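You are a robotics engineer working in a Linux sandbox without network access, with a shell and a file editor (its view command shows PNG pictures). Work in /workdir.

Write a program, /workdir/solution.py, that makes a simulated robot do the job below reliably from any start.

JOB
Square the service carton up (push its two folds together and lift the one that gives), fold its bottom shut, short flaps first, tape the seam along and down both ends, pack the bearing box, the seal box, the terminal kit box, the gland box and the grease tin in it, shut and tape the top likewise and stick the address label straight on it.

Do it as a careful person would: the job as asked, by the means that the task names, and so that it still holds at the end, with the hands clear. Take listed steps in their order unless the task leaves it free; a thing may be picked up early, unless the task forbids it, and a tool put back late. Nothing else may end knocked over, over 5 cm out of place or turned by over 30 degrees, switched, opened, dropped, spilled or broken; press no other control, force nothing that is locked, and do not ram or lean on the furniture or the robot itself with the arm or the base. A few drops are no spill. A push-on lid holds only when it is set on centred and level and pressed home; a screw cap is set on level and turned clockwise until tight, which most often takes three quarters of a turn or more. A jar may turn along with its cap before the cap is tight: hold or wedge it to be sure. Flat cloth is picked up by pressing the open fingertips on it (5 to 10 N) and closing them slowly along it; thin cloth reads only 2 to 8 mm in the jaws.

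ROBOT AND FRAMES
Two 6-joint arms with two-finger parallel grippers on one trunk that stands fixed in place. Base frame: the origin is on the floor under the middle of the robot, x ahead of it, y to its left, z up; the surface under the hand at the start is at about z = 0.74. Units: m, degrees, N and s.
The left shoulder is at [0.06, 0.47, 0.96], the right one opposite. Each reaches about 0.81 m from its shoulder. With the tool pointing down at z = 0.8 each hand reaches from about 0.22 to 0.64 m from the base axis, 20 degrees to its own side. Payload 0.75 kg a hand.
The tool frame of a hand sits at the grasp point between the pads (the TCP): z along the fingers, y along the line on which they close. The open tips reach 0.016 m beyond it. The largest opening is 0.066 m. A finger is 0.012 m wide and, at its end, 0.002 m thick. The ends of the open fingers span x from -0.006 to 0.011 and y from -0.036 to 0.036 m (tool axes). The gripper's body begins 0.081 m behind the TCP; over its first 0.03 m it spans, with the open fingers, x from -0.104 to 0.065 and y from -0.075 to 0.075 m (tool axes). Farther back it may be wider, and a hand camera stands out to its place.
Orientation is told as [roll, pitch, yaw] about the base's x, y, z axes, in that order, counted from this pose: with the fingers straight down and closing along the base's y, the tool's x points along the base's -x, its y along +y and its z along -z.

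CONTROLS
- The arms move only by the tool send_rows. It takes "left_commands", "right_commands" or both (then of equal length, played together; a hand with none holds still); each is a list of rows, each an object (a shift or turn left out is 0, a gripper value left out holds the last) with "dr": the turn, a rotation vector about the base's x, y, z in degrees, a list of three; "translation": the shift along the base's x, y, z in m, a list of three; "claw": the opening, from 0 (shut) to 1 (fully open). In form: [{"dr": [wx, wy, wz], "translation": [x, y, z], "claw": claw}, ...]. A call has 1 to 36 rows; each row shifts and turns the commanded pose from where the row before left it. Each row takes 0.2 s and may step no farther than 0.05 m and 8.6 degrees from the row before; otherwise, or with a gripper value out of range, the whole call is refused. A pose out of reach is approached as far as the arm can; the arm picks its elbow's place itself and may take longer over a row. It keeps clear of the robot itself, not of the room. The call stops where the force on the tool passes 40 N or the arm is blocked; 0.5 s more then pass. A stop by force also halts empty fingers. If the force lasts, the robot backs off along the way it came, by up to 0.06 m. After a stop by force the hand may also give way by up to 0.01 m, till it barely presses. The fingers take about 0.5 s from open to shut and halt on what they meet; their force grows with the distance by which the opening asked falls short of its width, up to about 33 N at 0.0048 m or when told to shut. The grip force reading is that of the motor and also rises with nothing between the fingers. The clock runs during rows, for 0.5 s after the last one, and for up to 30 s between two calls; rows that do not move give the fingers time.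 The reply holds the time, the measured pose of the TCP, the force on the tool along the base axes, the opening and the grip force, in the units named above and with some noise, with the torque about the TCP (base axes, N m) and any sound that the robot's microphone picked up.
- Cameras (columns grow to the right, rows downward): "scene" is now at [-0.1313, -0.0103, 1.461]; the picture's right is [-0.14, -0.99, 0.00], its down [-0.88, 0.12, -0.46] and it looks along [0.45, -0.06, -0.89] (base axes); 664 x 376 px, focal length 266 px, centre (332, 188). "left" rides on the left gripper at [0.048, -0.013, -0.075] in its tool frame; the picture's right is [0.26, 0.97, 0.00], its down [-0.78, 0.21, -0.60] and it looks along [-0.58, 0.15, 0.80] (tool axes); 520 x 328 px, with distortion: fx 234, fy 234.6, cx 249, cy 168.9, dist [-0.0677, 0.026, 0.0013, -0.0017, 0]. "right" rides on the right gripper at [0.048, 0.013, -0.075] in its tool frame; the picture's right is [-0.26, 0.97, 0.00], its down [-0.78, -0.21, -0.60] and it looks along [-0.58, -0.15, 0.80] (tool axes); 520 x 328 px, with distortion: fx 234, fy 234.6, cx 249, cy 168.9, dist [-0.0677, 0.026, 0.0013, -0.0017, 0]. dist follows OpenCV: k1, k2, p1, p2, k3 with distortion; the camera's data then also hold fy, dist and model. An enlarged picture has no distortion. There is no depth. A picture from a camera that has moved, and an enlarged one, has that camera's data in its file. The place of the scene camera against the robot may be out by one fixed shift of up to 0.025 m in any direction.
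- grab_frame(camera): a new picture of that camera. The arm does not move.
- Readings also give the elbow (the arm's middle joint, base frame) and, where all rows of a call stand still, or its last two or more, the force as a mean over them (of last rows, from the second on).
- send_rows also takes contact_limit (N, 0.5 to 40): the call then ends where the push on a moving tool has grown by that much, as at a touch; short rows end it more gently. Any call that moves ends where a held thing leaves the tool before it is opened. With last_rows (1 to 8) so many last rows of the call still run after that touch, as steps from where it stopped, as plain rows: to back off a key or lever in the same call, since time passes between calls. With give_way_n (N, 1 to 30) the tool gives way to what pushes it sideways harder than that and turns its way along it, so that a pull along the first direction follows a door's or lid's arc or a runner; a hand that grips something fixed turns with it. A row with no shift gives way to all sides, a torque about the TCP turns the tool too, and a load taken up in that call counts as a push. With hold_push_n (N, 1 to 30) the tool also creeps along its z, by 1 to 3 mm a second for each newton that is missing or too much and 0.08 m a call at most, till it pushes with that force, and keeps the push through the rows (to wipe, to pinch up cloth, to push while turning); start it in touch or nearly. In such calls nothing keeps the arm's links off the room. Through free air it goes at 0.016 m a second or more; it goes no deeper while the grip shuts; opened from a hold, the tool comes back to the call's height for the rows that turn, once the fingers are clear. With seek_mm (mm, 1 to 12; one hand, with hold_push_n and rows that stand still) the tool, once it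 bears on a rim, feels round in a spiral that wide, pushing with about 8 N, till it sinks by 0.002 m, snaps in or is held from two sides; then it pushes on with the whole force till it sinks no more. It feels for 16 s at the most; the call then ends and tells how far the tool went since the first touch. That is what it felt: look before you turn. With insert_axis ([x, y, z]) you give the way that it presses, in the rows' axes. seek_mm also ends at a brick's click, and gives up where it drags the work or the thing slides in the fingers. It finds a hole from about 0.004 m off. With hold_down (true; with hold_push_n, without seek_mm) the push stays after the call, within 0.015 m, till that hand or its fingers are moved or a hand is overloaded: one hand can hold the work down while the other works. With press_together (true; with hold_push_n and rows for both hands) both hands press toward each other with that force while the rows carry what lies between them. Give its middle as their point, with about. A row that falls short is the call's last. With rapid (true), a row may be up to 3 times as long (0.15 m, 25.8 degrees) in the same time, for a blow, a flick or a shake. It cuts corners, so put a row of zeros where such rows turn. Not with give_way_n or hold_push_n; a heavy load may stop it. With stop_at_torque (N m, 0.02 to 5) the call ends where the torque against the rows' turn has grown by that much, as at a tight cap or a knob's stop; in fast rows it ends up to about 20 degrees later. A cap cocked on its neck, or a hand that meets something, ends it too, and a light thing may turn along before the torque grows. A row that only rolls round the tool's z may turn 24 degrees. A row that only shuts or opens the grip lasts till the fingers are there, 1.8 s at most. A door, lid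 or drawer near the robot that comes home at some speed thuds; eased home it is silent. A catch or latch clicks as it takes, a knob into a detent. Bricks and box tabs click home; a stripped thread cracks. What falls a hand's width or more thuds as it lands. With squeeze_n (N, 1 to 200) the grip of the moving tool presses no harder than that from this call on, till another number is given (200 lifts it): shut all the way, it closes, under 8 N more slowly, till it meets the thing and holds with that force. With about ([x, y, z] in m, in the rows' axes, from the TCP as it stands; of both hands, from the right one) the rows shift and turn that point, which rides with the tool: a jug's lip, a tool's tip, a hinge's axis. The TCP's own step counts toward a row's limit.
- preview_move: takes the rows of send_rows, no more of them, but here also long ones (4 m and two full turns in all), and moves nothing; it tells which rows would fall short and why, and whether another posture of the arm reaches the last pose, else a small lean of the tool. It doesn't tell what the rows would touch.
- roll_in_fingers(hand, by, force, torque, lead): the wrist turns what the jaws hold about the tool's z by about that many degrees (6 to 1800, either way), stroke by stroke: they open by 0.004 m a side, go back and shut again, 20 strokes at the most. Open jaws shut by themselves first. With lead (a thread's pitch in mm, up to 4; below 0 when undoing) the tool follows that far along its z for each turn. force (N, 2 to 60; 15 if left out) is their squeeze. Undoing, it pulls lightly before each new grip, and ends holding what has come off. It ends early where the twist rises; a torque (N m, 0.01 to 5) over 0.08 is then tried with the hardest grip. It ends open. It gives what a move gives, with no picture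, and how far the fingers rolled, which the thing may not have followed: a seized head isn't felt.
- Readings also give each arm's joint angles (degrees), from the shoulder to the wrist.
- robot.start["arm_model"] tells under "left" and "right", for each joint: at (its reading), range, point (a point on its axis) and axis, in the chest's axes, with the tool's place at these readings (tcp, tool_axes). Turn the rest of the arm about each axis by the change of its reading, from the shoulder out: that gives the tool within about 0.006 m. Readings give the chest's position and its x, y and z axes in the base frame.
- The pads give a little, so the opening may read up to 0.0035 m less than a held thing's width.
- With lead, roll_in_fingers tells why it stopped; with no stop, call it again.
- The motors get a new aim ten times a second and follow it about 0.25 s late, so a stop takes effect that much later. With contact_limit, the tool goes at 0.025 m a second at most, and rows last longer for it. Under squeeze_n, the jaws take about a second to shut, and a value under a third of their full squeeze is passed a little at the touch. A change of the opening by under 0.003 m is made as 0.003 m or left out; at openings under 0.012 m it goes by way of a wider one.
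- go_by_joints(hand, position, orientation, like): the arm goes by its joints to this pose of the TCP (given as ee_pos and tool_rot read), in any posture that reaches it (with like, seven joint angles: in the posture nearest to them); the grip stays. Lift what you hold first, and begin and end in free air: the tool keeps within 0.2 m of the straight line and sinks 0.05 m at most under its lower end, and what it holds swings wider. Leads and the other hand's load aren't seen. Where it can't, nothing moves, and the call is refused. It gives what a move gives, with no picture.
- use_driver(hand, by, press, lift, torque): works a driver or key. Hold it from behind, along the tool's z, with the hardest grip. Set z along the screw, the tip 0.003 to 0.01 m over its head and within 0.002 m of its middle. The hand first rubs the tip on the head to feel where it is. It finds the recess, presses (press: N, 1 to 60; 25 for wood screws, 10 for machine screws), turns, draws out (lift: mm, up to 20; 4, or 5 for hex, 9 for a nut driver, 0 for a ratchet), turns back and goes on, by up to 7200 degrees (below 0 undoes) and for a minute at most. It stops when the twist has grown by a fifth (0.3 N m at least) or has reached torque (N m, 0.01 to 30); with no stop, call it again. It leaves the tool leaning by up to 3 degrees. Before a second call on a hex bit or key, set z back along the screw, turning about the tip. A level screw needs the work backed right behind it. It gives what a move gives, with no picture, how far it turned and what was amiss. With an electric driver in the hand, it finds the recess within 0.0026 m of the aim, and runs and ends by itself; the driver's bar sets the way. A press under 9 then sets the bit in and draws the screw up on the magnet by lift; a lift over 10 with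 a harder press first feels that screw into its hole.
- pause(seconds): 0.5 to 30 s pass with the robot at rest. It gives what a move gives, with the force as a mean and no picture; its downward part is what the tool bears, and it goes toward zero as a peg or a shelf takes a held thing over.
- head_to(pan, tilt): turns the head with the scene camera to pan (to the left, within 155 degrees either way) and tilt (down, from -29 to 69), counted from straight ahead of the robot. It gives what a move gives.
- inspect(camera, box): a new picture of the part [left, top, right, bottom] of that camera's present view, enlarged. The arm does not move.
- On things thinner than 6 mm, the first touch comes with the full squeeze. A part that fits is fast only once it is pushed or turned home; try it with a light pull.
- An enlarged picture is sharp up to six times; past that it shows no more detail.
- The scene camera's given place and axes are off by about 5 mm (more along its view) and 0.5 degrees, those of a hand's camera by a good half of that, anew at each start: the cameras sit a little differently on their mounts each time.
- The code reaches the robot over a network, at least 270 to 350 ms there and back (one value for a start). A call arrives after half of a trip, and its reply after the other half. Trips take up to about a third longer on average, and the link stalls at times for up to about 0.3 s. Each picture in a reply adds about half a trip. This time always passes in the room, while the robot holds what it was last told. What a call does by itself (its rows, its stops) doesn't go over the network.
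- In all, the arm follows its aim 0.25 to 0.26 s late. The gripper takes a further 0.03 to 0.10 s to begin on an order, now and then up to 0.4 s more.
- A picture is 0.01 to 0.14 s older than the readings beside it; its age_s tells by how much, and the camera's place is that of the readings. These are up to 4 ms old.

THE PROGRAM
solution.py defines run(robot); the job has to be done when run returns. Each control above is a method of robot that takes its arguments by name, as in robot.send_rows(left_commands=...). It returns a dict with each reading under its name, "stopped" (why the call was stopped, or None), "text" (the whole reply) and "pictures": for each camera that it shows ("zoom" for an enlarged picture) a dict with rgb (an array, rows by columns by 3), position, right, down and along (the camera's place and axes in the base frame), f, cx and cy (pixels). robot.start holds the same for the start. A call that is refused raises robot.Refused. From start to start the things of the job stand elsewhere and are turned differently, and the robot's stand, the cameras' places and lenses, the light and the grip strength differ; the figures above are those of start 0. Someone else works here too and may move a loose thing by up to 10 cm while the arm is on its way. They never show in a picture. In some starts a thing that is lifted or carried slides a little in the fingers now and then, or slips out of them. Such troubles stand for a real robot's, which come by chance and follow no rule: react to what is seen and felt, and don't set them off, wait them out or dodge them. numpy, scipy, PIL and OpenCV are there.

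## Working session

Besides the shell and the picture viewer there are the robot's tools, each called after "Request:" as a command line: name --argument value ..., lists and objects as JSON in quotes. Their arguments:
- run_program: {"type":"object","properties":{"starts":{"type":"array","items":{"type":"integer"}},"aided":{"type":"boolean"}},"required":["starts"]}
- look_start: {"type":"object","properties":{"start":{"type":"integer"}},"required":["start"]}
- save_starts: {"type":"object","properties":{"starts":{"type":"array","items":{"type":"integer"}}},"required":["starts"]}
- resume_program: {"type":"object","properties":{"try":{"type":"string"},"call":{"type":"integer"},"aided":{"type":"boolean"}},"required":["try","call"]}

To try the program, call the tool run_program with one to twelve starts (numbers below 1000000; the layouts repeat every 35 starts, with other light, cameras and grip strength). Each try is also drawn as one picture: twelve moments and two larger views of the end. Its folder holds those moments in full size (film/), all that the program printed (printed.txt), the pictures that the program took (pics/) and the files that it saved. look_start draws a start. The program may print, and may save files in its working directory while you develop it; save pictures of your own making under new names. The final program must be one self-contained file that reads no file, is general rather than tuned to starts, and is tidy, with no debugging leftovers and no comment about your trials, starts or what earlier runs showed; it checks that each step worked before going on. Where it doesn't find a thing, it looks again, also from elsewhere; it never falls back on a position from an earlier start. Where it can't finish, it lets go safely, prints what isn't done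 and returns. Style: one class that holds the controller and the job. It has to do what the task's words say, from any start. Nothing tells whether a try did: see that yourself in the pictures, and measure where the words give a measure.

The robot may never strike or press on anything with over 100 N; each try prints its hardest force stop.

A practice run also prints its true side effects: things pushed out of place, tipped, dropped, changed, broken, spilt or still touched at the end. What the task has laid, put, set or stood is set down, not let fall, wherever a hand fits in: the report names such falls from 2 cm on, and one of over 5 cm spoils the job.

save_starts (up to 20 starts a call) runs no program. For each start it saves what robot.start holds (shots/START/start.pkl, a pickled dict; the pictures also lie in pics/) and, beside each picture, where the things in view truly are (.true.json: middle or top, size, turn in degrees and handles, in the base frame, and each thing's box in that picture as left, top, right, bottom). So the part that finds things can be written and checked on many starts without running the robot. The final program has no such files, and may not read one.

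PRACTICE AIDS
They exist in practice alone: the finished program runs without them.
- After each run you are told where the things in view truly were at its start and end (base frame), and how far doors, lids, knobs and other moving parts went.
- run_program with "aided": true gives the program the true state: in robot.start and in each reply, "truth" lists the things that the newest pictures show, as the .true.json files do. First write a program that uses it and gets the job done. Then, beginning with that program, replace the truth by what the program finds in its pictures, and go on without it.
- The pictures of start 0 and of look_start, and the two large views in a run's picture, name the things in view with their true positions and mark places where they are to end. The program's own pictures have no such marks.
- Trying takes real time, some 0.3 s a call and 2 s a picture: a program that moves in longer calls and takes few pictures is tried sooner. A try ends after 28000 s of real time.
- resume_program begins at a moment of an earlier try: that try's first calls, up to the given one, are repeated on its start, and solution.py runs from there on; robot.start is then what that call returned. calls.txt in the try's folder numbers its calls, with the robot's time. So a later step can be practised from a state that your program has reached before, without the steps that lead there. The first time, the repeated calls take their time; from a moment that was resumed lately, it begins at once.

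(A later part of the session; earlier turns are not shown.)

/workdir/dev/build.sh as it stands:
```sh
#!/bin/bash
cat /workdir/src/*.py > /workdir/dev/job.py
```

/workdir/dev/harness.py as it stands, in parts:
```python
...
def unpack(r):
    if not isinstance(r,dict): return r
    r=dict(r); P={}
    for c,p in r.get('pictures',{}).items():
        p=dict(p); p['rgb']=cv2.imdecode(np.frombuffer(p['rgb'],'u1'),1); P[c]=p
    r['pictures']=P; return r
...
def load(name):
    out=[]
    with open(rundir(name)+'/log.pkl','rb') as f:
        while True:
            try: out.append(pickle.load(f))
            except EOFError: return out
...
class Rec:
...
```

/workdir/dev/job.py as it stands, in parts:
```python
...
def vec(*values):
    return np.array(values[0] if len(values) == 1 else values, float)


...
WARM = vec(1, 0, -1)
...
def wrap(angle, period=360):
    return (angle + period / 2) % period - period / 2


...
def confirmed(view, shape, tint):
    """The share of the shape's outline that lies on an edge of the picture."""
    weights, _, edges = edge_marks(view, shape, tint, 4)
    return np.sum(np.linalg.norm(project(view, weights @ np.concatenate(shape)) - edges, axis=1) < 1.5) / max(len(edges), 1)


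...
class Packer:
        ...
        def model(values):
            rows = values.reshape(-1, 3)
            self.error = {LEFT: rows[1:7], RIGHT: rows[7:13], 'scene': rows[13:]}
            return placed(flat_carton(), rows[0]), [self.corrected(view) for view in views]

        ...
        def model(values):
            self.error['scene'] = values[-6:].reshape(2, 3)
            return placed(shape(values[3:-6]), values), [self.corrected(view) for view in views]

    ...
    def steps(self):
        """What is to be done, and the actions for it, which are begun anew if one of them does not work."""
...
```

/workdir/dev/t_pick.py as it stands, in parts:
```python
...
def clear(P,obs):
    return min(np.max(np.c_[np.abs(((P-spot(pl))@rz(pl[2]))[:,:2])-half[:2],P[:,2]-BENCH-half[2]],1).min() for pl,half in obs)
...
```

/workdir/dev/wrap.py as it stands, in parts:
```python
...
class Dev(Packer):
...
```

```bash
cd /workdir && cat dev/go.py | head -40; cat > dev/t_find.py <<'E'
"""Replays steps of tries and compares ways to fit the standing carton."""
import sys,glob,pickle,os; sys.path.insert(0,'/workdir/dev')
exec(open('/workdir/dev/job.py').read()); exec(open('/workdir/dev/wrap.py').read())
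old=fit_outline; rows=[]
def score(model,v):
    o,vs=model(v); return np.mean([confirmed(w,o,WARM) for w in vs])
def spy(model,guess,doubt,tint,reach):
    v=old(model,guess,doubt,tint,reach)
    if len(guess)==13 and 'c inside' in Dev.truth and reach==20:
        t=Dev.truth['c inside']; true=vec(*t['top'][:2]); res=[v]
        res.append(old(model,np.r_[v[:3],guess[3:]],doubt,tint,20))
        w=old(model,guess,doubt,tint,40); res.append(w); res.append(old(model,np.r_[w[:3],guess[3:]],doubt,tint,20))
        rows.append((RUN,STEP,[(score(model,r),np.linalg.norm(r[:2]-true)*1e3,r[3:7]) for r in res],np.linalg.norm(guess[:2]-true)*1e3)); model(v)
    return v
fit_outline=spy
def one(a):
    global RUN,STEP
    RUN,STEP=a; rows.clear(); ck=pickle.load(open(RUN+'/check.pkl','rb'))
    if STEP not in ck: return []
    R=harness.Rec(None,RUN,10**6,strict=False); R._quiet=10**7; s=Dev(R); n,state,Dev.truth=pickle.loads(ck[STEP]); s.__dict__.update(state); R.n=n
    act=[a for _,*acts in s.steps() for a in acts][STEP]
    try: act()
    except BaseException as e: pass
    return list(rows)
if __name__=='__main__':
    from multiprocessing import Pool
    jobs=[(d,k) for d in sorted(glob.glob('/workdir/runs/1[01][068]_start*')) for k in map(int,sys.argv[1:])]
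    for r in Pool(2).imap(one,jobs):
        for run,step,res,e0 in r:
            best=max(res,key=lambda x:x[0])
            if res[0][1]>7 or best[0]>res[0][0]+.03: print(run[14:],step,'from %.0f'%e0,' | '.join('%.2f %.0f'%x[:2] for x in res),res[0][2].round(),best[2].round())
E
time OMP_NUM_THREADS=1 python3 dev/t_find.py 14 4 7
```

```text
"""go.py [try first_step [max_call]] [-l last_step] [-x extra.py]: writes solution.py; with a try, finds the call to resume from."""
import sys,os,subprocess
sys.path.insert(0,'/workdir/dev'); import harness
a=sys.argv[1:]; opt=lambda k,d:(a.pop(a.index(k)+1),a.remove(k))[0] if k in a else d
last=int(opt('-l',99)); extra=opt('-x',None); show=opt('-s',None)
subprocess.run('/workdir/dev/build.sh'); src=open('/workdir/dev/job.py').read()+open('/workdir/dev/wrap.py').read()+(open(extra).read() if extra else '')
rep=None; first=upto=0
if a:
    rep=os.path.basename(harness.rundir(a[0])); first=int(a[1]); g={'__name__':'x'}; exec(compile(src,'solution','exec'),g)
    if show: g['Dev'].out=sys.stdout; g['Dev'].folder='/workdir/dev/fits'; os.makedirs('/workdir/dev/fits',exist_ok=True)
    try: g['drive'](None,rep,first,int(a[2]) if len(a)>2 else 10**9,last,quiet=int(show or 0)); upto=g['drive'].R.n
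    except harness.Mismatch as m: upto=m.args[0]; print(m.args)
    except AttributeError as e:
        if 'NoneType' not in str(e): raise
        upto=int(a[2])
    print('resume',rep,upto)
else: compile(src,'solution','exec')
if not show: open('/workdir/solution.py','w').write(src+f"\n\ndef run(robot):\n    Dev.out=open('dbg.txt','w'); drive(robot,{rep!r},{first},{upto},{last})\n")
106_start10 14 from 42 0.57 5 | 0.61 5 | 0.62 5 | 0.61 5 [  4.  -0. -11. -11.] [  4.   1. -15. -11.]
106_start10 4 from 21 0.52 4 | 0.63 3 | 0.58 2 | 0.63 3 [ -2. -19.   0.   2.] [-19. -19.   3.  -1.]
106_start14 14 from 8 0.67 24 | 0.67 24 | 0.67 24 | 0.67 24 [  2.   1. -15. -12.] [  2.   1. -15. -12.]
106_start14 4 from 5 0.62 10 | 0.62 10 | 0.62 10 | 0.62 10 [-19. -22.   1.  -0.] [-19. -22.   1.  -0.]
106_start14 7 from 12 0.71 10 | 0.70 10 | 0.71 10 | 0.71 10 [90. 88. 48. 48.] [90. 88. 48. 48.]
106_start22 14 from 67 0.43 17 | 0.75 10 | 0.75 10 | 0.74 10 [  5.  -1. -14.  -9.] [  2.   1. -12. -12.]
106_start22 4 from 12 0.60 11 | 0.61 11 | 0.61 11 | 0.61 11 [-19. -19.   5.  -1.] [-19. -19.   5.  -1.]
106_start3 14 from 38 0.57 11 | 0.62 9 | 0.62 10 | 0.61 9 [  7.  -1.  -7. -13.] [  3.   0. -17. -13.]
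106_start4 14 from 23 0.70 7 | 0.70 7 | 0.70 7 | 0.70 7 [  7.   2. -15. -11.] [  7.   2. -15. -11.]
108_start1 14 from 43 0.64 5 | 0.71 5 | 0.71 5 | 0.71 5 [  4.  -1. -10. -11.] [  5.   0. -14. -10.]
108_start11 7 from 6 0.64 8 | 0.64 8 | 0.64 7 | 0.64 8 [91. 87. 48. 47.] [91. 87. 48. 47.]
108_start8 14 from 71 0.14 47 | 0.69 3 | 0.66 4 | 0.67 4 [ 8. -6. -8. -4.] [  1.   2. -16. -13.]
110_start11 7 from 5 0.65 8 | 0.65 8 | 0.65 8 | 0.65 8 [91. 87. 49. 47.] [91. 87. 49. 47.]
110_start22 14 from 68 0.65 11 | 0.70 10 | 0.71 10 | 0.70 10 [  2.   1.   0. -10.] [  1.   2. -14. -11.]
110_start22 4 from 22 0.56 8 | 0.56 8 | 0.55 8 | 0.56 8 [-20. -19.   5.  -0.] [-20. -19.   5.  -0.]
110_start3 14 from 38 0.62 10 | 0.68 10 | 0.67 10 | 0.68 10 [  3.  -1.  -7. -13.] [  8.  -0. -17. -13.]
real	0m49.894s
user	1m30.494s
sys	0m3.989s
```

```bash
cd /workdir && python3 - <<'E'
import sys; sys.path.insert(0,'dev')
import harness,cv2,numpy as np,re,glob
ims=[];ys=[]
for d in ['110_start3','110_start6','110_start11','108_start8','106_start14','108_start9']:
    txt=open(f'runs/{d}/dbg.txt').read(); L=harness.load(d)
    m=re.findall(r'^\[(\d+)\] over grease tin.*?\] (\d+m|1) ',txt,re.M); n=int(m[0][0]); print(d,m[:3])
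    a=list(harness.unpack(L[n][2])['pictures'].values())[0]['rgb'][20:170,160:310]
    y=a.astype('f4')@np.array([.4,.4,-1],'f4'); y2=(a[...,:2].astype('f4').mean(2)-a[...,2])
    ims.append(cv2.resize(a[:,:,::-1],None,fx=1.7,fy=1.7)); ys.append(cv2.resize(np.vstack([np.clip(y+100,0,255),np.clip(y2*3,0,255)]).astype('u1'),None,fx=1.7,fy=1.7))
cv2.imwrite('dev/v.png',np.vstack([np.hstack(ims),cv2.cvtColor(np.hstack(ys),cv2.COLOR_GRAY2BGR)]))
E
```

```text
110_start3 [('669', '577m'), ('684', '493m'), ('699', '501m')]
110_start6 [('667', '960m')]
110_start11 [('730', '937m'), ('764', '961m')]
108_start8 [('816', '937m')]
106_start14 [('686', '952m')]
108_start9 [('722', '953m')]
```

View /workdir/dev/v.png

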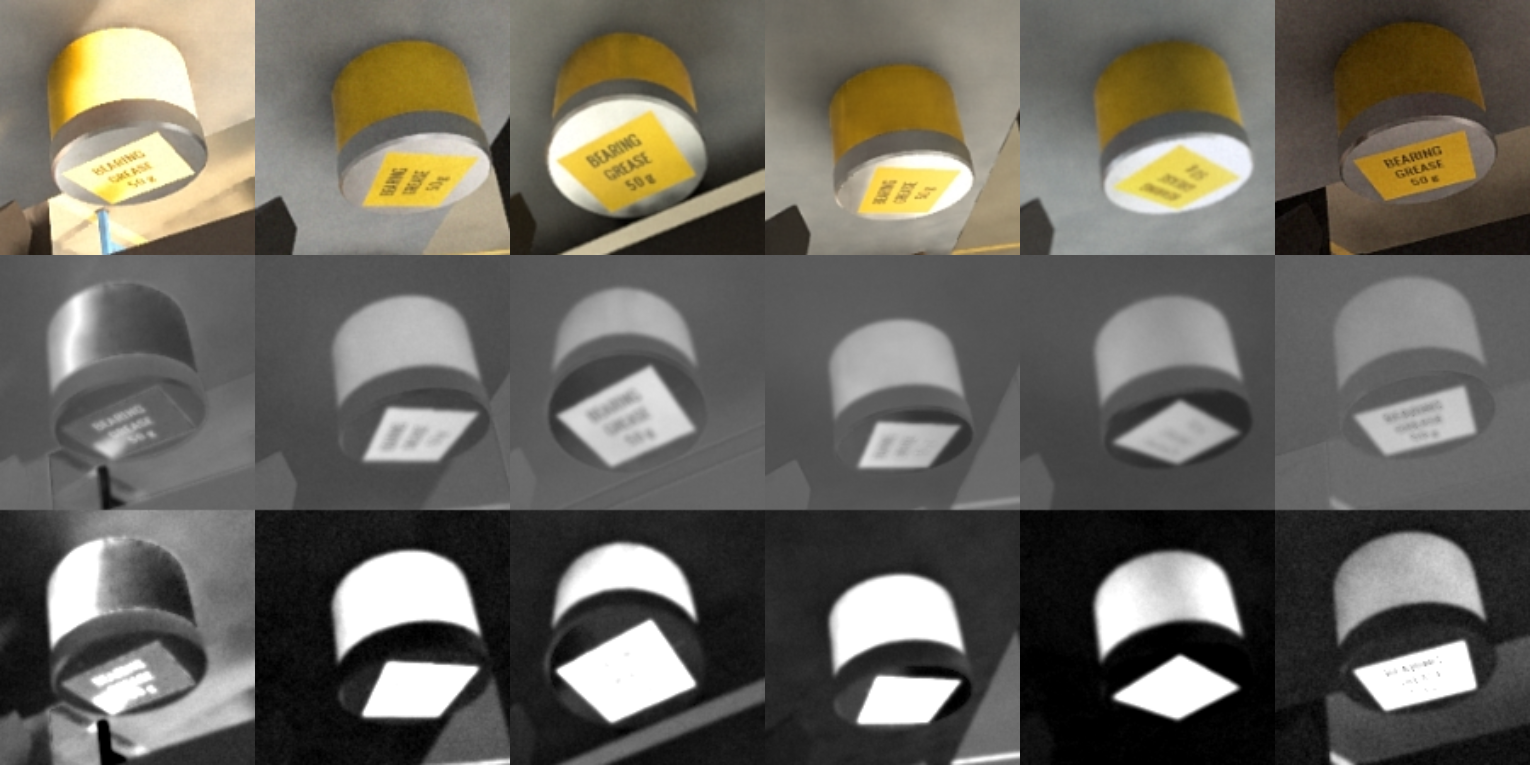

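```bash
cd /workdir && wc -l src/*.py
```

```text
   414 src/00_head.py
   195 src/10_arms.py
   193 src/20_eyes.py
   438 src/30_erect.py
   204 src/40_tape.py
   382 src/50_pack.py
    21 src/60_close.py
    99 src/70_label.py
    70 src/90_run.py
  2016 total
```

```bash
cd /workdir && cat src/30_erect.py
```

```text
    # ---- The carton ----

    def on_carton(self, point, rotation, force=ZERO, offset=TIP):
        """A waypoint given in the carton's axes."""
        turn = rz(self.carton[2])
        return at(spot(self.carton) + turn @ point, turn @ rotation, turn @ force, offset)

    def on_flap(self, wall, angle, rotation, radius=.06, gap=.005, push=0., aside=ZERO, offset=TIP):
        """A waypoint off the outer face of an upper flap that is folded in by `angle`."""
        c, s = cos_sin(angle)
        normal = wall * c + Z * s
        point = crease(wall, self.rim) + (Z * c - wall * s) * radius + normal * gap + aside
        return self.on_carton(point, rotation, -normal * push, offset)

    def carton_point(self, hand, offset=TIP):
        """Where a point of the tool is, in the carton's axes."""
        point, rotation = self.pose(hand)
        return (point + rotation @ offset - spot(self.carton)) @ rz(self.carton[2])

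    def stretched(self, hand):
        return shifted(self.true_pose(hand, vec(0, -27, 140, 0, 12 * self.bend[hand], 0)))

    def lookout(self, hand):
        if self.bend[hand] < 0:
            return self.stretched(hand)
        return facing(hand, vec(.27, .33 * SIDE[hand], 1.17), spot(self.site, .08))

    def park(self, *hands):
        self.travel(**{hand: self.lookout(hand) for hand in hands or HANDS}, claw=1)
        for hand in sorted(self.jolted.intersection(hands or HANDS)):
            self.restart_arm(hand, self.lookout(hand))

    def flip_wrist(self, hand):
        self.travel(**{hand: self.stretched(hand)})
        self.bend[hand] *= -1
        self.restart_arm(hand, self.stretched(hand))

    def find_carton(self, shape, guess, doubt, hands=HANDS):
        """Updates the carton's place from the lookouts, and gives the values that set its shape.

        The hands' cameras are the surer ones, so the scene camera's error is tuned along with it.
        """
        def model(values):
            self.error['scene'] = values[-6:].reshape(2, 3)
            return placed(shape(values[3:-6]), values), [self.corrected(view) for view in views]

        self.park(*hands)
        scene_error = self.error['scene']
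        for reach in (20, 35):
            views = [self.snap('scene', self.zoom_box(spot(self.carton, .1), .22)), *map(self.snap, hands)]
            values = fit_outline(model, np.r_[self.carton, guess, scene_error.ravel()],
                                 np.r_[.02, .02, 6, doubt, SCENE_DOUBT.ravel() * .4], WARM, reach)
            outline, views = model(values)
            shares = sorted(confirmed(view, outline, WARM) for view in views)
            self.drawn('carton', views, outline, values[:-6], shares)  #dev
            if shares[1] > .35:
                self.carton, self.shape = values[:3], shape(values[3:-6])
                return values[3:-6]
            self.error['scene'] = scene_error
            self.carton = self.search(self.look('scene'), shape(guess), tan, self.carton, (.2, .2),
                                      self.carton[2] + np.arange(-40, 41, 4))[0]
        raise Trouble('the carton is not seen as it should be')

    def find_again(self):
        self.find_carton(lambda _: self.shape, [], [])

    def find_standing(self, short, long, doubt=12, hands=HANDS):
        self.flaps = self.find_carton(lambda flaps: standing_carton(self.rim, flaps),
                                      np.r_[short, short, np.broadcast_to(long, 2)], [doubt] * 4, hands)

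    def bulk(self):
        """The carton as an obstacle."""
        corners = np.concatenate(self.shape)
        return moved(self.carton, *(corners.min(0) + corners.max(0))[:2] / 2), np.r_[np.ptp(corners, axis=0)[:2], corners[:, 2].max()]

    def lies_flat(self):
        return self.bulk()[1][2] < .02

    def find_flat(self):
        self.overview = self.snap('scene')
        place, match = self.search(self.corrected(self.overview), flat_carton(), tan, vec(.45, 0), (.35, .6),
                                   range(-135, -44, 3), .004)
        self.log('flat', place, match)  #dev
        if match < .4:
            raise Trouble('the flat carton is not in sight')
        return place

    def find_edge(self):
        """The bench's front edge, where its light top ends."""
        view, xs = self.corrected(self.overview), np.arange(.37, .19, -.004)
        rows = sample(view['rgb'], project(view, block(xs, np.arange(-.55, .55, .01), [BENCH]).reshape(len(xs), -1, 3)))
        light = np.nanpercentile(rows.mean(2), 60, axis=1)
        return next((x for x, here in zip(xs, light) if here < .85 * light[0]), xs[-1])

    def calibrate(self):
        """Learns the arms' and the cameras' errors from pictures of the flat carton."""
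        for hand in HANDS:
            self.restart_arm(hand, at(vec(.25, .45 * SIDE[hand], 1.08), aim(-30 * SIDE[hand], 15)))
        self.call('head_to', pan=0, tilt=55)
        place = self.find_flat()
        middle = placed([vec([[.085, 0, .01]])], place)[0][0]
        views = [self.snap('scene', self.zoom_box(middle, .2))]
        for hand in HANDS:
            for pose in self.calibration_poses(hand, middle):
                self.travel(**{hand: pose}, claw=1, rest=3)
                views.append(self.snap(hand))
            self.park(hand)
        self.carton, shares = self.fit_errors(place, views)
        self.edge = self.find_edge()
        self.log('calibrated', self.carton, self.edge, np.round(shares, 2), self.error)  #dev
        if shares[0] < .4 or np.median(shares) < .5:
            raise Trouble('the pictures of the flat carton do not agree')

    def backing(self, point, lean=8, force=ZERO):
        """The left hand's waypoint that has its shut fingers behind the left fold."""
        skew = (-86 - self.carton[2]) * (lean - 8) / 44
        return self.on_carton(point, spin(X * max(0, 16 - lean / 2)) @ aim(skew, lean), force)

    def squaring(self, stop, fold, angle, force, slid=0., lean=8, height=0., press=0., gap=0.):
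        """Both hands' waypoints when the carton has opened by `angle`, from where they met its two folds."""
        push, up_wall = -unit(X * .41 + swing(angle)) * force, vec(1 / np.tan(np.radians(angle)), 0, 1) * height
        return (self.backing(stop + X * (slid - gap) + up_wall, lean, -push * X * (gap == 0) - Z * 8 * (height == 0)),
                self.on_carton(fold + X * slid + swing(angle), aim(180, 20, 90), push - Z * press, PUSHING_PAD))

    def squaring_stages(self, slide):
        """On the way the carton is slid to the right, so that the left hand can lean away from the rising wall."""
        room = max(slide, .11)
        return [(42, 5), (48, 4, .01, 10, .004), (54, 4, .04, 18, .006), (64, 3, .08, 31, .009), (77, 3, .11, 44, .011),
                (86, 3, room, 52, .012), (88, 2.5, room, 52, .012, 12), (88, 2.5, room, 52, .016, 12, .012),
                (88, 2.5, room, 38, .07, 12, .012), (88, 2.5, room, 38, .07, 12), (88, 2.5, room, 38, .07),
                (88, 2.5, slide, 38, .07), (102, 2.5, slide, 38, .07), (102, 1, slide, 38, .07, 7)]

    def plan_squaring(self):
        """The best line to push the folds along and the way to slide the carton, with their cost and the space they take.

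        On a line nearer to the robot the right hand's finger would slip between the flaps.
        """
        plans, least = [], np.clip(self.carton[1] + .045, .02, .17)
        for line, slide in product((0, -.018, .018, .036), (least, min(least + .035, .17))):
            ways = list(zip(*(self.squaring(vec(-.13, line, 0), vec(.3, line, 0), *stage)
                              for stage in [(2, 0), *self.squaring_stages(slide)[1::2]])))
            wall = block([slide - .124], np.arange(-.136, .137, .017), np.arange(0, .125, .015))
            wall[:, 0] -= wall[:, 2] * 1.07
            space = np.r_[swept(ways[0], 0), swept(ways[1], .04), placed([wall], self.carton)[0]]
            strain = sum(max(self.strain(hand, pose) for pose in way) for hand, way in zip(HANDS, ways))
            strain += max(0, self.carton[2] + 82) / 100 + max(0, slide - self.carton[1] - .11)      # in standing it up
            cost = self.crowding(space, .012) + strain + (abs(line) + slide - least) / 10
            plans.append(Plan(cost, line, slide, space))
        return min(plans, key=lambda plan: plan.cost)

    def place_for_squaring(self):
        """Where the flat carton is best squared up: where it lies, unless that is cramped."""
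        def cost(place):
            self.carton = place
            sheet = block(np.linspace(-.122, .292, 20), np.linspace(-.137, .137, 14), [0])
            rim = np.concatenate(placed([sheet], np.r_[start[0], place[1:]]) + placed([sheet], place))
            return self.plan_squaring().cost + self.crowding(rim, .008) + .02 + np.linalg.norm((place - start) * (1, 1, .002)) / 5

        start, best = self.carton, self.plan_squaring().cost
        places = block(np.maximum(start[0] - vec(0, .03, .06), self.edge + .11), start[1] + vec(-.03, 0, .025, .05), (start[2], -90))
        costs = [cost(place) for place in places] if best > .035 else [best]
        self.carton = start
        return places[np.argmin(costs)] if min(costs) < best else start

    def drag_flat(self, end):
        """Slides the flat carton under one fingertip of each hand: first sideways, then toward the robot."""
        def on_top(place, height=0.):
            turn = rz(place[2])
            return [at(spot(place, .009 + height) + turn @ vec(.06 - .14 * SIDE[hand], -.03, 0),
                       turn @ aim(90 - 90 * SIDE[hand], 20, -90 * SIDE[hand]), -Z * 6 * (height == 0)) for hand in HANDS]

        self.travel(*on_top(self.carton, .08), claw=0)
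        self.move(*on_top(self.carton, .015), speed=.06)
        self.settle(*HANDS)
        self.move(*on_top(self.carton), rows=4)
        for place in (np.r_[self.carton[0], end[1:]], end):
            self.move(*on_top(place), speed=.02, turning=8)
        self.settle(*HANDS, rounds=1, along=(X, Y))
        self.move(*on_top(end, .08), speed=.05)
        self.carton = end
        self.find_again()

    def make_room(self):
        """Chooses where the work is to be done, and moves aside the goods that lie in its way."""
        for _ in range(8):
            self.survey(LEFT, GOODS[LEFT] + [LABEL])
            self.survey(RIGHT, GOODS[RIGHT])
            self.site = min(block([max(self.edge + .075, SITE[0])], (-.05, -.04, -.03, -.02), SITE[2:]),
                            key=lambda site: self.crowding(spot(site)[None], SWEEP + .004) + abs(site[1] - SITE[1]))
            spaces = [(spot(self.site)[None], SWEEP), (placed([FOOTPRINT], self.taping_place())[0], .012)]
            if self.lies_flat():
                if (place := self.place_for_squaring()) is not self.carton:
                    self.log('drag', self.carton, place)  #dev
                    self.drag_flat(place)
                    continue
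                _, self.push_line, self.slide, space = self.plan_squaring()
                self.log('plan', self.push_line, self.slide, {k: c for k, o in self.obstacles.items() if (c := clearance(space, [o])) < .02})  #dev
                spaces.append((space, .004))
            goods = [(hand, item) for hand in HANDS for item in GOODS[hand]
                     if any(clearance(points, [self.obstacles[item.name]]) < margin for points, margin in spaces)]
            self.log('site', self.site, [item.name for _, item in goods])  #dev
            if not goods:
                return
            self.put_aside(*goods[0])
        raise Trouble('there is no room for the carton')

    def square_up(self):
        """Pushes the two folds together, lifts the right one and takes it well past square, as the card springs back."""
        def beside_folds(height):
            return [shifted(pose, Z * height)
                    for pose in self.squaring(vec(-.13, self.push_line, 0), vec(.3, self.push_line, 0), 2, 0)]

        def opened(*stage):
            return self.squaring(stop, fold, *stage)

        def corner(angle, force=0., press=0.):
            return self.on_carton(fold + swing(angle) + vec(self.slide + .004, 0, -.002), spin(X * 20) @ aim(180, 6, 90),
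                                  -X * force - Z * press, vec(0, -OPENING / 2, .016))

        def span():
            return np.linalg.norm(self.carton_point(RIGHT, PUSHING_PAD) - self.carton_point(LEFT))

        self.travel(*beside_folds(.09), claw={LEFT: 1, RIGHT: .6}, rest=3)
        views = [self.look(hand) for hand in HANDS]
        self.carton, share = self.locate(self.shape, self.carton, views, doubt=(.005, .005, 1))
        self.drawn('carton', views, placed(self.shape, self.carton), self.carton, share)  #dev
        if share < .4:
            raise Trouble('the flat carton has been moved')
        u = rz(self.carton[2]) @ X
        self.move(*beside_folds(.08), claw={LEFT: 0}, rest=3)
        self.settle(*HANDS)
        self.lower(*HANDS, by=.055)
        self.settle(*HANDS)
        self.lower(*HANDS, by=.015)
        self.feel(*HANDS)
        beside, stop = self.goal[RIGHT], self.carton_point(LEFT)
        self.log('bench', stop, self.carton_point(RIGHT, PUSHING_PAD))  #dev
        if max(stop[2], self.carton_point(RIGHT, PUSHING_PAD)[2]) > .006:
            raise Trouble('the fingers have not got down to the bench')
        for hover in (.009, .0105, .0075, .009, .012, .006):
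            self.move(self.backing(stop, force=-Z * 5), shifted(beside, Z * hover))
            self.settle(RIGHT)
            for _ in range(14):
                self.shift(right=-u * .004, speed=.03)
                self.settle(RIGHT, rounds=1, along=(Y, Z))
                if self.lag(RIGHT) @ u < -.006:
                    break
            stop, fold = self.carton_point(LEFT), self.carton_point(RIGHT, PUSHING_PAD)
            self.move(*opened(2, 16), rows=4, sliding=0)
            flat = span()
            self.note('pushed', stop, fold, flat, picture=False)  #dev
            for angle, force in ((6, 18), (13, 15), (20, 11), (30, 7)):
                self.move(*opened(angle, force), rows=4, speed=.05)
            self.note('angle', angle, span() - flat, self.carton_point(RIGHT, PUSHING_PAD) - fold - swing(angle))  #dev
            if -.017 < span() - flat < -.006:
                break
            self.move(*opened(2, 6), speed=.05)
            self.move(right=shifted(beside, Z * .03))
        else:
            raise Trouble('the carton does not open')
        for stage in self.squaring_stages(self.slide):
            self.move(*opened(*stage), rows=4, speed=.035, turning=20)
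            if stage[0] in (64, 86, 102): self.note('open', stage[0])  #dev
        self.move(right=corner(103, 1, 8), claw=1, rows=3)
        self.shift(left=Z * .06 - u * .14)
        self.move(right=[corner(110, 1, 5), corner(120, 0, 4), corner(130, 0, 4), corner(137, 0, 5)], rows=3, speed=.05)
        self.call('pause', seconds=5)
        self.note('over')  #dev
        self.move(right=[corner(angle) for angle in (127, 117, 107, 97)], speed=.06)
        self.shift(right=u * .02 + Z * .03)
        self.shift(right=u * .06 + Z * .05)
        self.carton = moved(self.carton, self.slide)
        self.slant, = self.find_carton(lambda slant: lying_carton(ON_ITS_SIDE, *slant), [8], [10])
        if abs(self.slant) > 30:
            raise Trouble('the carton has not stayed open')

    def tip_up(self, half, upright, lean, above, spread):
        """Takes the lying carton by the two upright flaps that point at the robot, and stands it on its far end.

        The hands lean by `lean`, or less if their reach asks for it, and grip `above` the middle. They spread the flaps
        on the way, to spare the wrists.
        """
        start, leans = self.carton, {}

        def holding(hand, tip, lift=0., back=0., slant=0.):
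            c, s = cos_sin(tip)
            along, body = spin(Y * slant) @ Z, spin(-X * tip)
            flap, toward = (spin(along * SIDE[hand] * -np.interp(tip, (30, 80), (first, spread))) @ -Y
                            for first in (0, 7 * (hand == LEFT)))
            fingers = -toward * cos_sin(leans[hand])[1] - along * cos_sin(leans[hand])[0]
            across = unit(np.cross(along, fingers))
            point = vec((.002 - half[0]) * SIDE[hand], .09 - half[1], 0) + flap * .059 + along * above - fingers * back
            middle = vec(np.radians(slant) * half[2], 0, half[2] * c + half[1] * s + lift)
            place = start + (upright - start) * (min(1, tip / 35), min(1, tip / 35), tip / 90)
            return at(spot(place) + rz(place[2]) @ (middle + body @ point),
                      rz(place[2]) @ body @ np.c_[np.cross(across, fingers), across, fingers])

        def both(*stages, **options):
            self.move(*([holding(hand, *stage) for stage in stages] for hand in HANDS), **options)

        def strain(hand, lean):
            leans[hand] = lean
            return max(self.strain(hand, holding(hand, *stage), 3) for stage in (approach, (0, 0), (30, .04), (60, .03), (90, 0)))

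        approach = 0, .03, .07, self.slant
        leans = {hand: min(lean - vec(0, 6, 12, 18), key=lambda other: strain(hand, other)) for hand in HANDS}
        self.log('leans', leans)  #dev
        self.travel(*(holding(hand, *approach) for hand in HANDS), claw=.8)
        both((0, 0, .06, self.slant))
        self.settle(*HANDS)
        both((0, 0, 0, self.slant), speed=.06)
        self.settle(*HANDS)
        self.grip(0, *HANDS)
        self.note('gripped', self.opening(LEFT), self.opening(RIGHT))  #dev
        self.load = dict.fromkeys(HANDS, (.6, ZERO))
        both((0, .04), speed=.08)
        both((15, .04), (30, .04), (45, .04), (60, .03), (75, .025), (90, .02), turning=30)
        self.load = dict.fromkeys(HANDS, (0, ZERO))
        self.note('stood', self.opening(LEFT), self.opening(RIGHT))  #dev
        both((90, 0), speed=.04)
        self.feel(*HANDS, lag=.003)
        self.grip(.5, *HANDS)
        for out, up in ((spread / 1300, .035), (.05, .02)):
            self.shift(vec(0, out, up), vec(0, -out, up))
        self.carton, self.slant = upright, 0

    def stand_up(self):
        """Stands the open carton bottom up on its top flaps."""
        self.tip_up(ON_ITS_SIDE, vec(max(self.site[0] - .015, self.edge + .1), self.site[1] + .015, -90), 62, .04, 40)
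        self.find_standing(-15, 0)

    def fold_short_flaps(self, deepest):
        """Folds both at once, and holds them far past square until their creases have set."""
        def flaps(angle, push=0.):
            lean = np.interp(angle, (0, 60, 90, 145), (8, 20, 28, 18))
            radius = np.interp(angle, (-45, -20, 0, 30, 60), (.095, .072, .06, .056, .054))     # keeps the carton down
            return [self.on_flap(-X * SIDE[hand], angle, aim(90 - 90 * SIDE[hand], lean), radius, push=push) for hand in HANDS]

        self.travel(*(shifted(waypoint, Z * .06) for waypoint in flaps(-45)), claw=1)
        self.move(*flaps(-45))
        self.settle(*HANDS)
        for angle in (-30, -15, 0, 15, 30, 45, 60, 75, 90, 105, 120, (120 + deepest) / 2, deepest):
            self.move(*flaps(angle, np.interp(angle, (-30, 0, 90, 145), (0, 2.5, 3, 4.5))), speed=.05, rows=2)
            if angle in (90, 120): self.note('short', angle)  #dev
            if angle > 50:
                self.settle(*HANDS, along=[Y])      # the grippers only just pass between the long flaps
        self.call('pause', seconds=20)
        self.note('short')  #dev
        for angle in (120, 90, 70, 50):
            self.move(*flaps(angle, 2 * (angle > 90)), speed=.08)
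        self.shift(vec(0, .04, .07), vec(0, -.04, .07))

    def fold_short_bottom_flaps(self):
        self.fold_short_flaps(146)
        self.find_standing(90, 0, 5)

    def taping_place(self):
        """Where the right arm has reach to spare at both ends of the seam."""
        return vec(self.site[0], max(self.site[1] - .025, -.06), SITE[2] + 80 * (SITE[0] - self.site[0]))

    def turn_lengthwise(self):
        """Takes the carton by its front flap and turns it till the seam points away from the robot."""
        def holding(share, lift=0.):
            place = self.carton + (goal - self.carton) * share
            return at(spot(place, self.rim + .056 + lift) - rz(place[2]) @ Y * HALF_CARTON[1], aim(place[2], (place[2] - goal[2]) / 4))

        goal = self.taping_place()
        for _ in range(3):
            self.travel(right=holding(0, .05), claw=.7)
            self.settle(RIGHT)
            self.move(right=holding(0), speed=.06)
            self.grip(0, RIGHT)
            self.move(right=[holding(share, .004) for share in np.linspace(0, 1, 7)], speed=.05, turning=25)
            self.move(right=holding(1))
            self.settle(RIGHT)
            self.grip(.6, RIGHT)
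            self.move(right=holding(1, .06))
            self.carton = goal
            self.find_standing(90, 0, 5)
            if np.all(np.abs(self.carton - goal) < (.012, .015, 4)):
                return
        raise Trouble('the carton does not stay where it is put')

    def fold_long_flaps(self):
        """Folds one after the other, each while the other hand backs the carton up.

        A short flap that stands a little high jams one of them, until the other one has pressed it down.
        """
        rotations = {LEFT: aim(-90, 55), RIGHT: aim(90, 45)}

        def flap(hand, angle, radius=.066, gap=.004, push=0.):
            return self.on_flap(Y * SIDE[hand], angle, rotations[hand], radius, gap, push)

        def fold(hand, other, height):
            self.move(**{hand: flap(hand, 0, gap=.02), other: flap(other, 0, height, .022)})
            self.settle(*HANDS)
            for angle, push in ((0, 0), (15, 6), (30, 6), (50, 5), (70, 4), (86, 4)):
                self.move(**{hand: flap(hand, angle, push=push), other: flap(other, 0, height, .003, push * cos_sin(angle)[0])},
                          speed=.04, rows=3)
                if angle in (30, 86): self.note('long', angle)  #dev
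                if np.linalg.norm(self.lag(hand)) > .018:
                    break
            self.move(**{hand: [flap(hand, angle * share) for share in (.8, .45)] + [flap(hand, 0, gap=.02)],
                         other: flap(other, 0, height, .022)})
            return angle > 80

        self.travel(flap(LEFT, 0, .1, .06), flap(RIGHT, 0, .11, .06))
        folded = fold(LEFT, RIGHT, .025 if self.rim == RIM_ON_FLAPS else -.012)
        if not (fold(RIGHT, LEFT, -.012) and (folded or fold(LEFT, RIGHT, -.012))):
            raise Trouble('a long flap is jammed')
        self.move(flap(LEFT, 0, .1, .04), flap(RIGHT, 0, .1, .04), speed=.1)
        self.find_standing(90, 48)

    def hold_flaps(self):
        """Brings both long flaps down and leaves the left hand's fingers on them, one on each."""
        def left(angle, gap=.008, push=0.):
            return self.on_flap(Y, angle, aim(0, 40), .06, gap, push, vec(-.03, -OPENING / 2, 0))

        def right(angle, radius=.06, gap=.008, push=0.):
            return self.on_flap(-Y, angle, aim(90, 45), radius, gap, push, X * .07)

        self.travel(shifted(left(45, .04), Z * .03), right(0, .1, .03), claw={LEFT: 1, RIGHT: .4})
        self.move(left(45, .04), right(45, gap=.02))
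        self.settle(*HANDS)
        self.move(right=[right(angle, push=(angle - 30) / 10) for angle in (45, 60, 75, 90)], speed=.05)
        self.move([left(angle, push=(angle - 30) / 6) for angle in (45, 60, 75, 90)], speed=.05)
        self.move(right=[right(90, gap=.03), right(0, .1, .06)])
        self.settle(LEFT, along=[Y])
        self.note('held', self.carton_point(LEFT))  #dev
        shut, views = standing_carton(self.rim, [90] * 4), []
        for eye in placed([vec((.2, -.13, .13), (0, -.22, .2), (-.17, -.17, .17)) + Z * self.rim], self.carton)[0]:
            self.travel(right=facing(RIGHT, eye, spot(self.carton, self.rim - .02)), claw=1, rest=3)
            views.append(self.look(RIGHT))
        self.carton, share = self.locate(shut, self.carton, views, doubt=(.008, .008, 2))
        self.drawn('carton', views, placed(shut, self.carton), self.carton, [share, share])  #dev
        if share < .25:
            raise Trouble('the carton has been pushed away')
```

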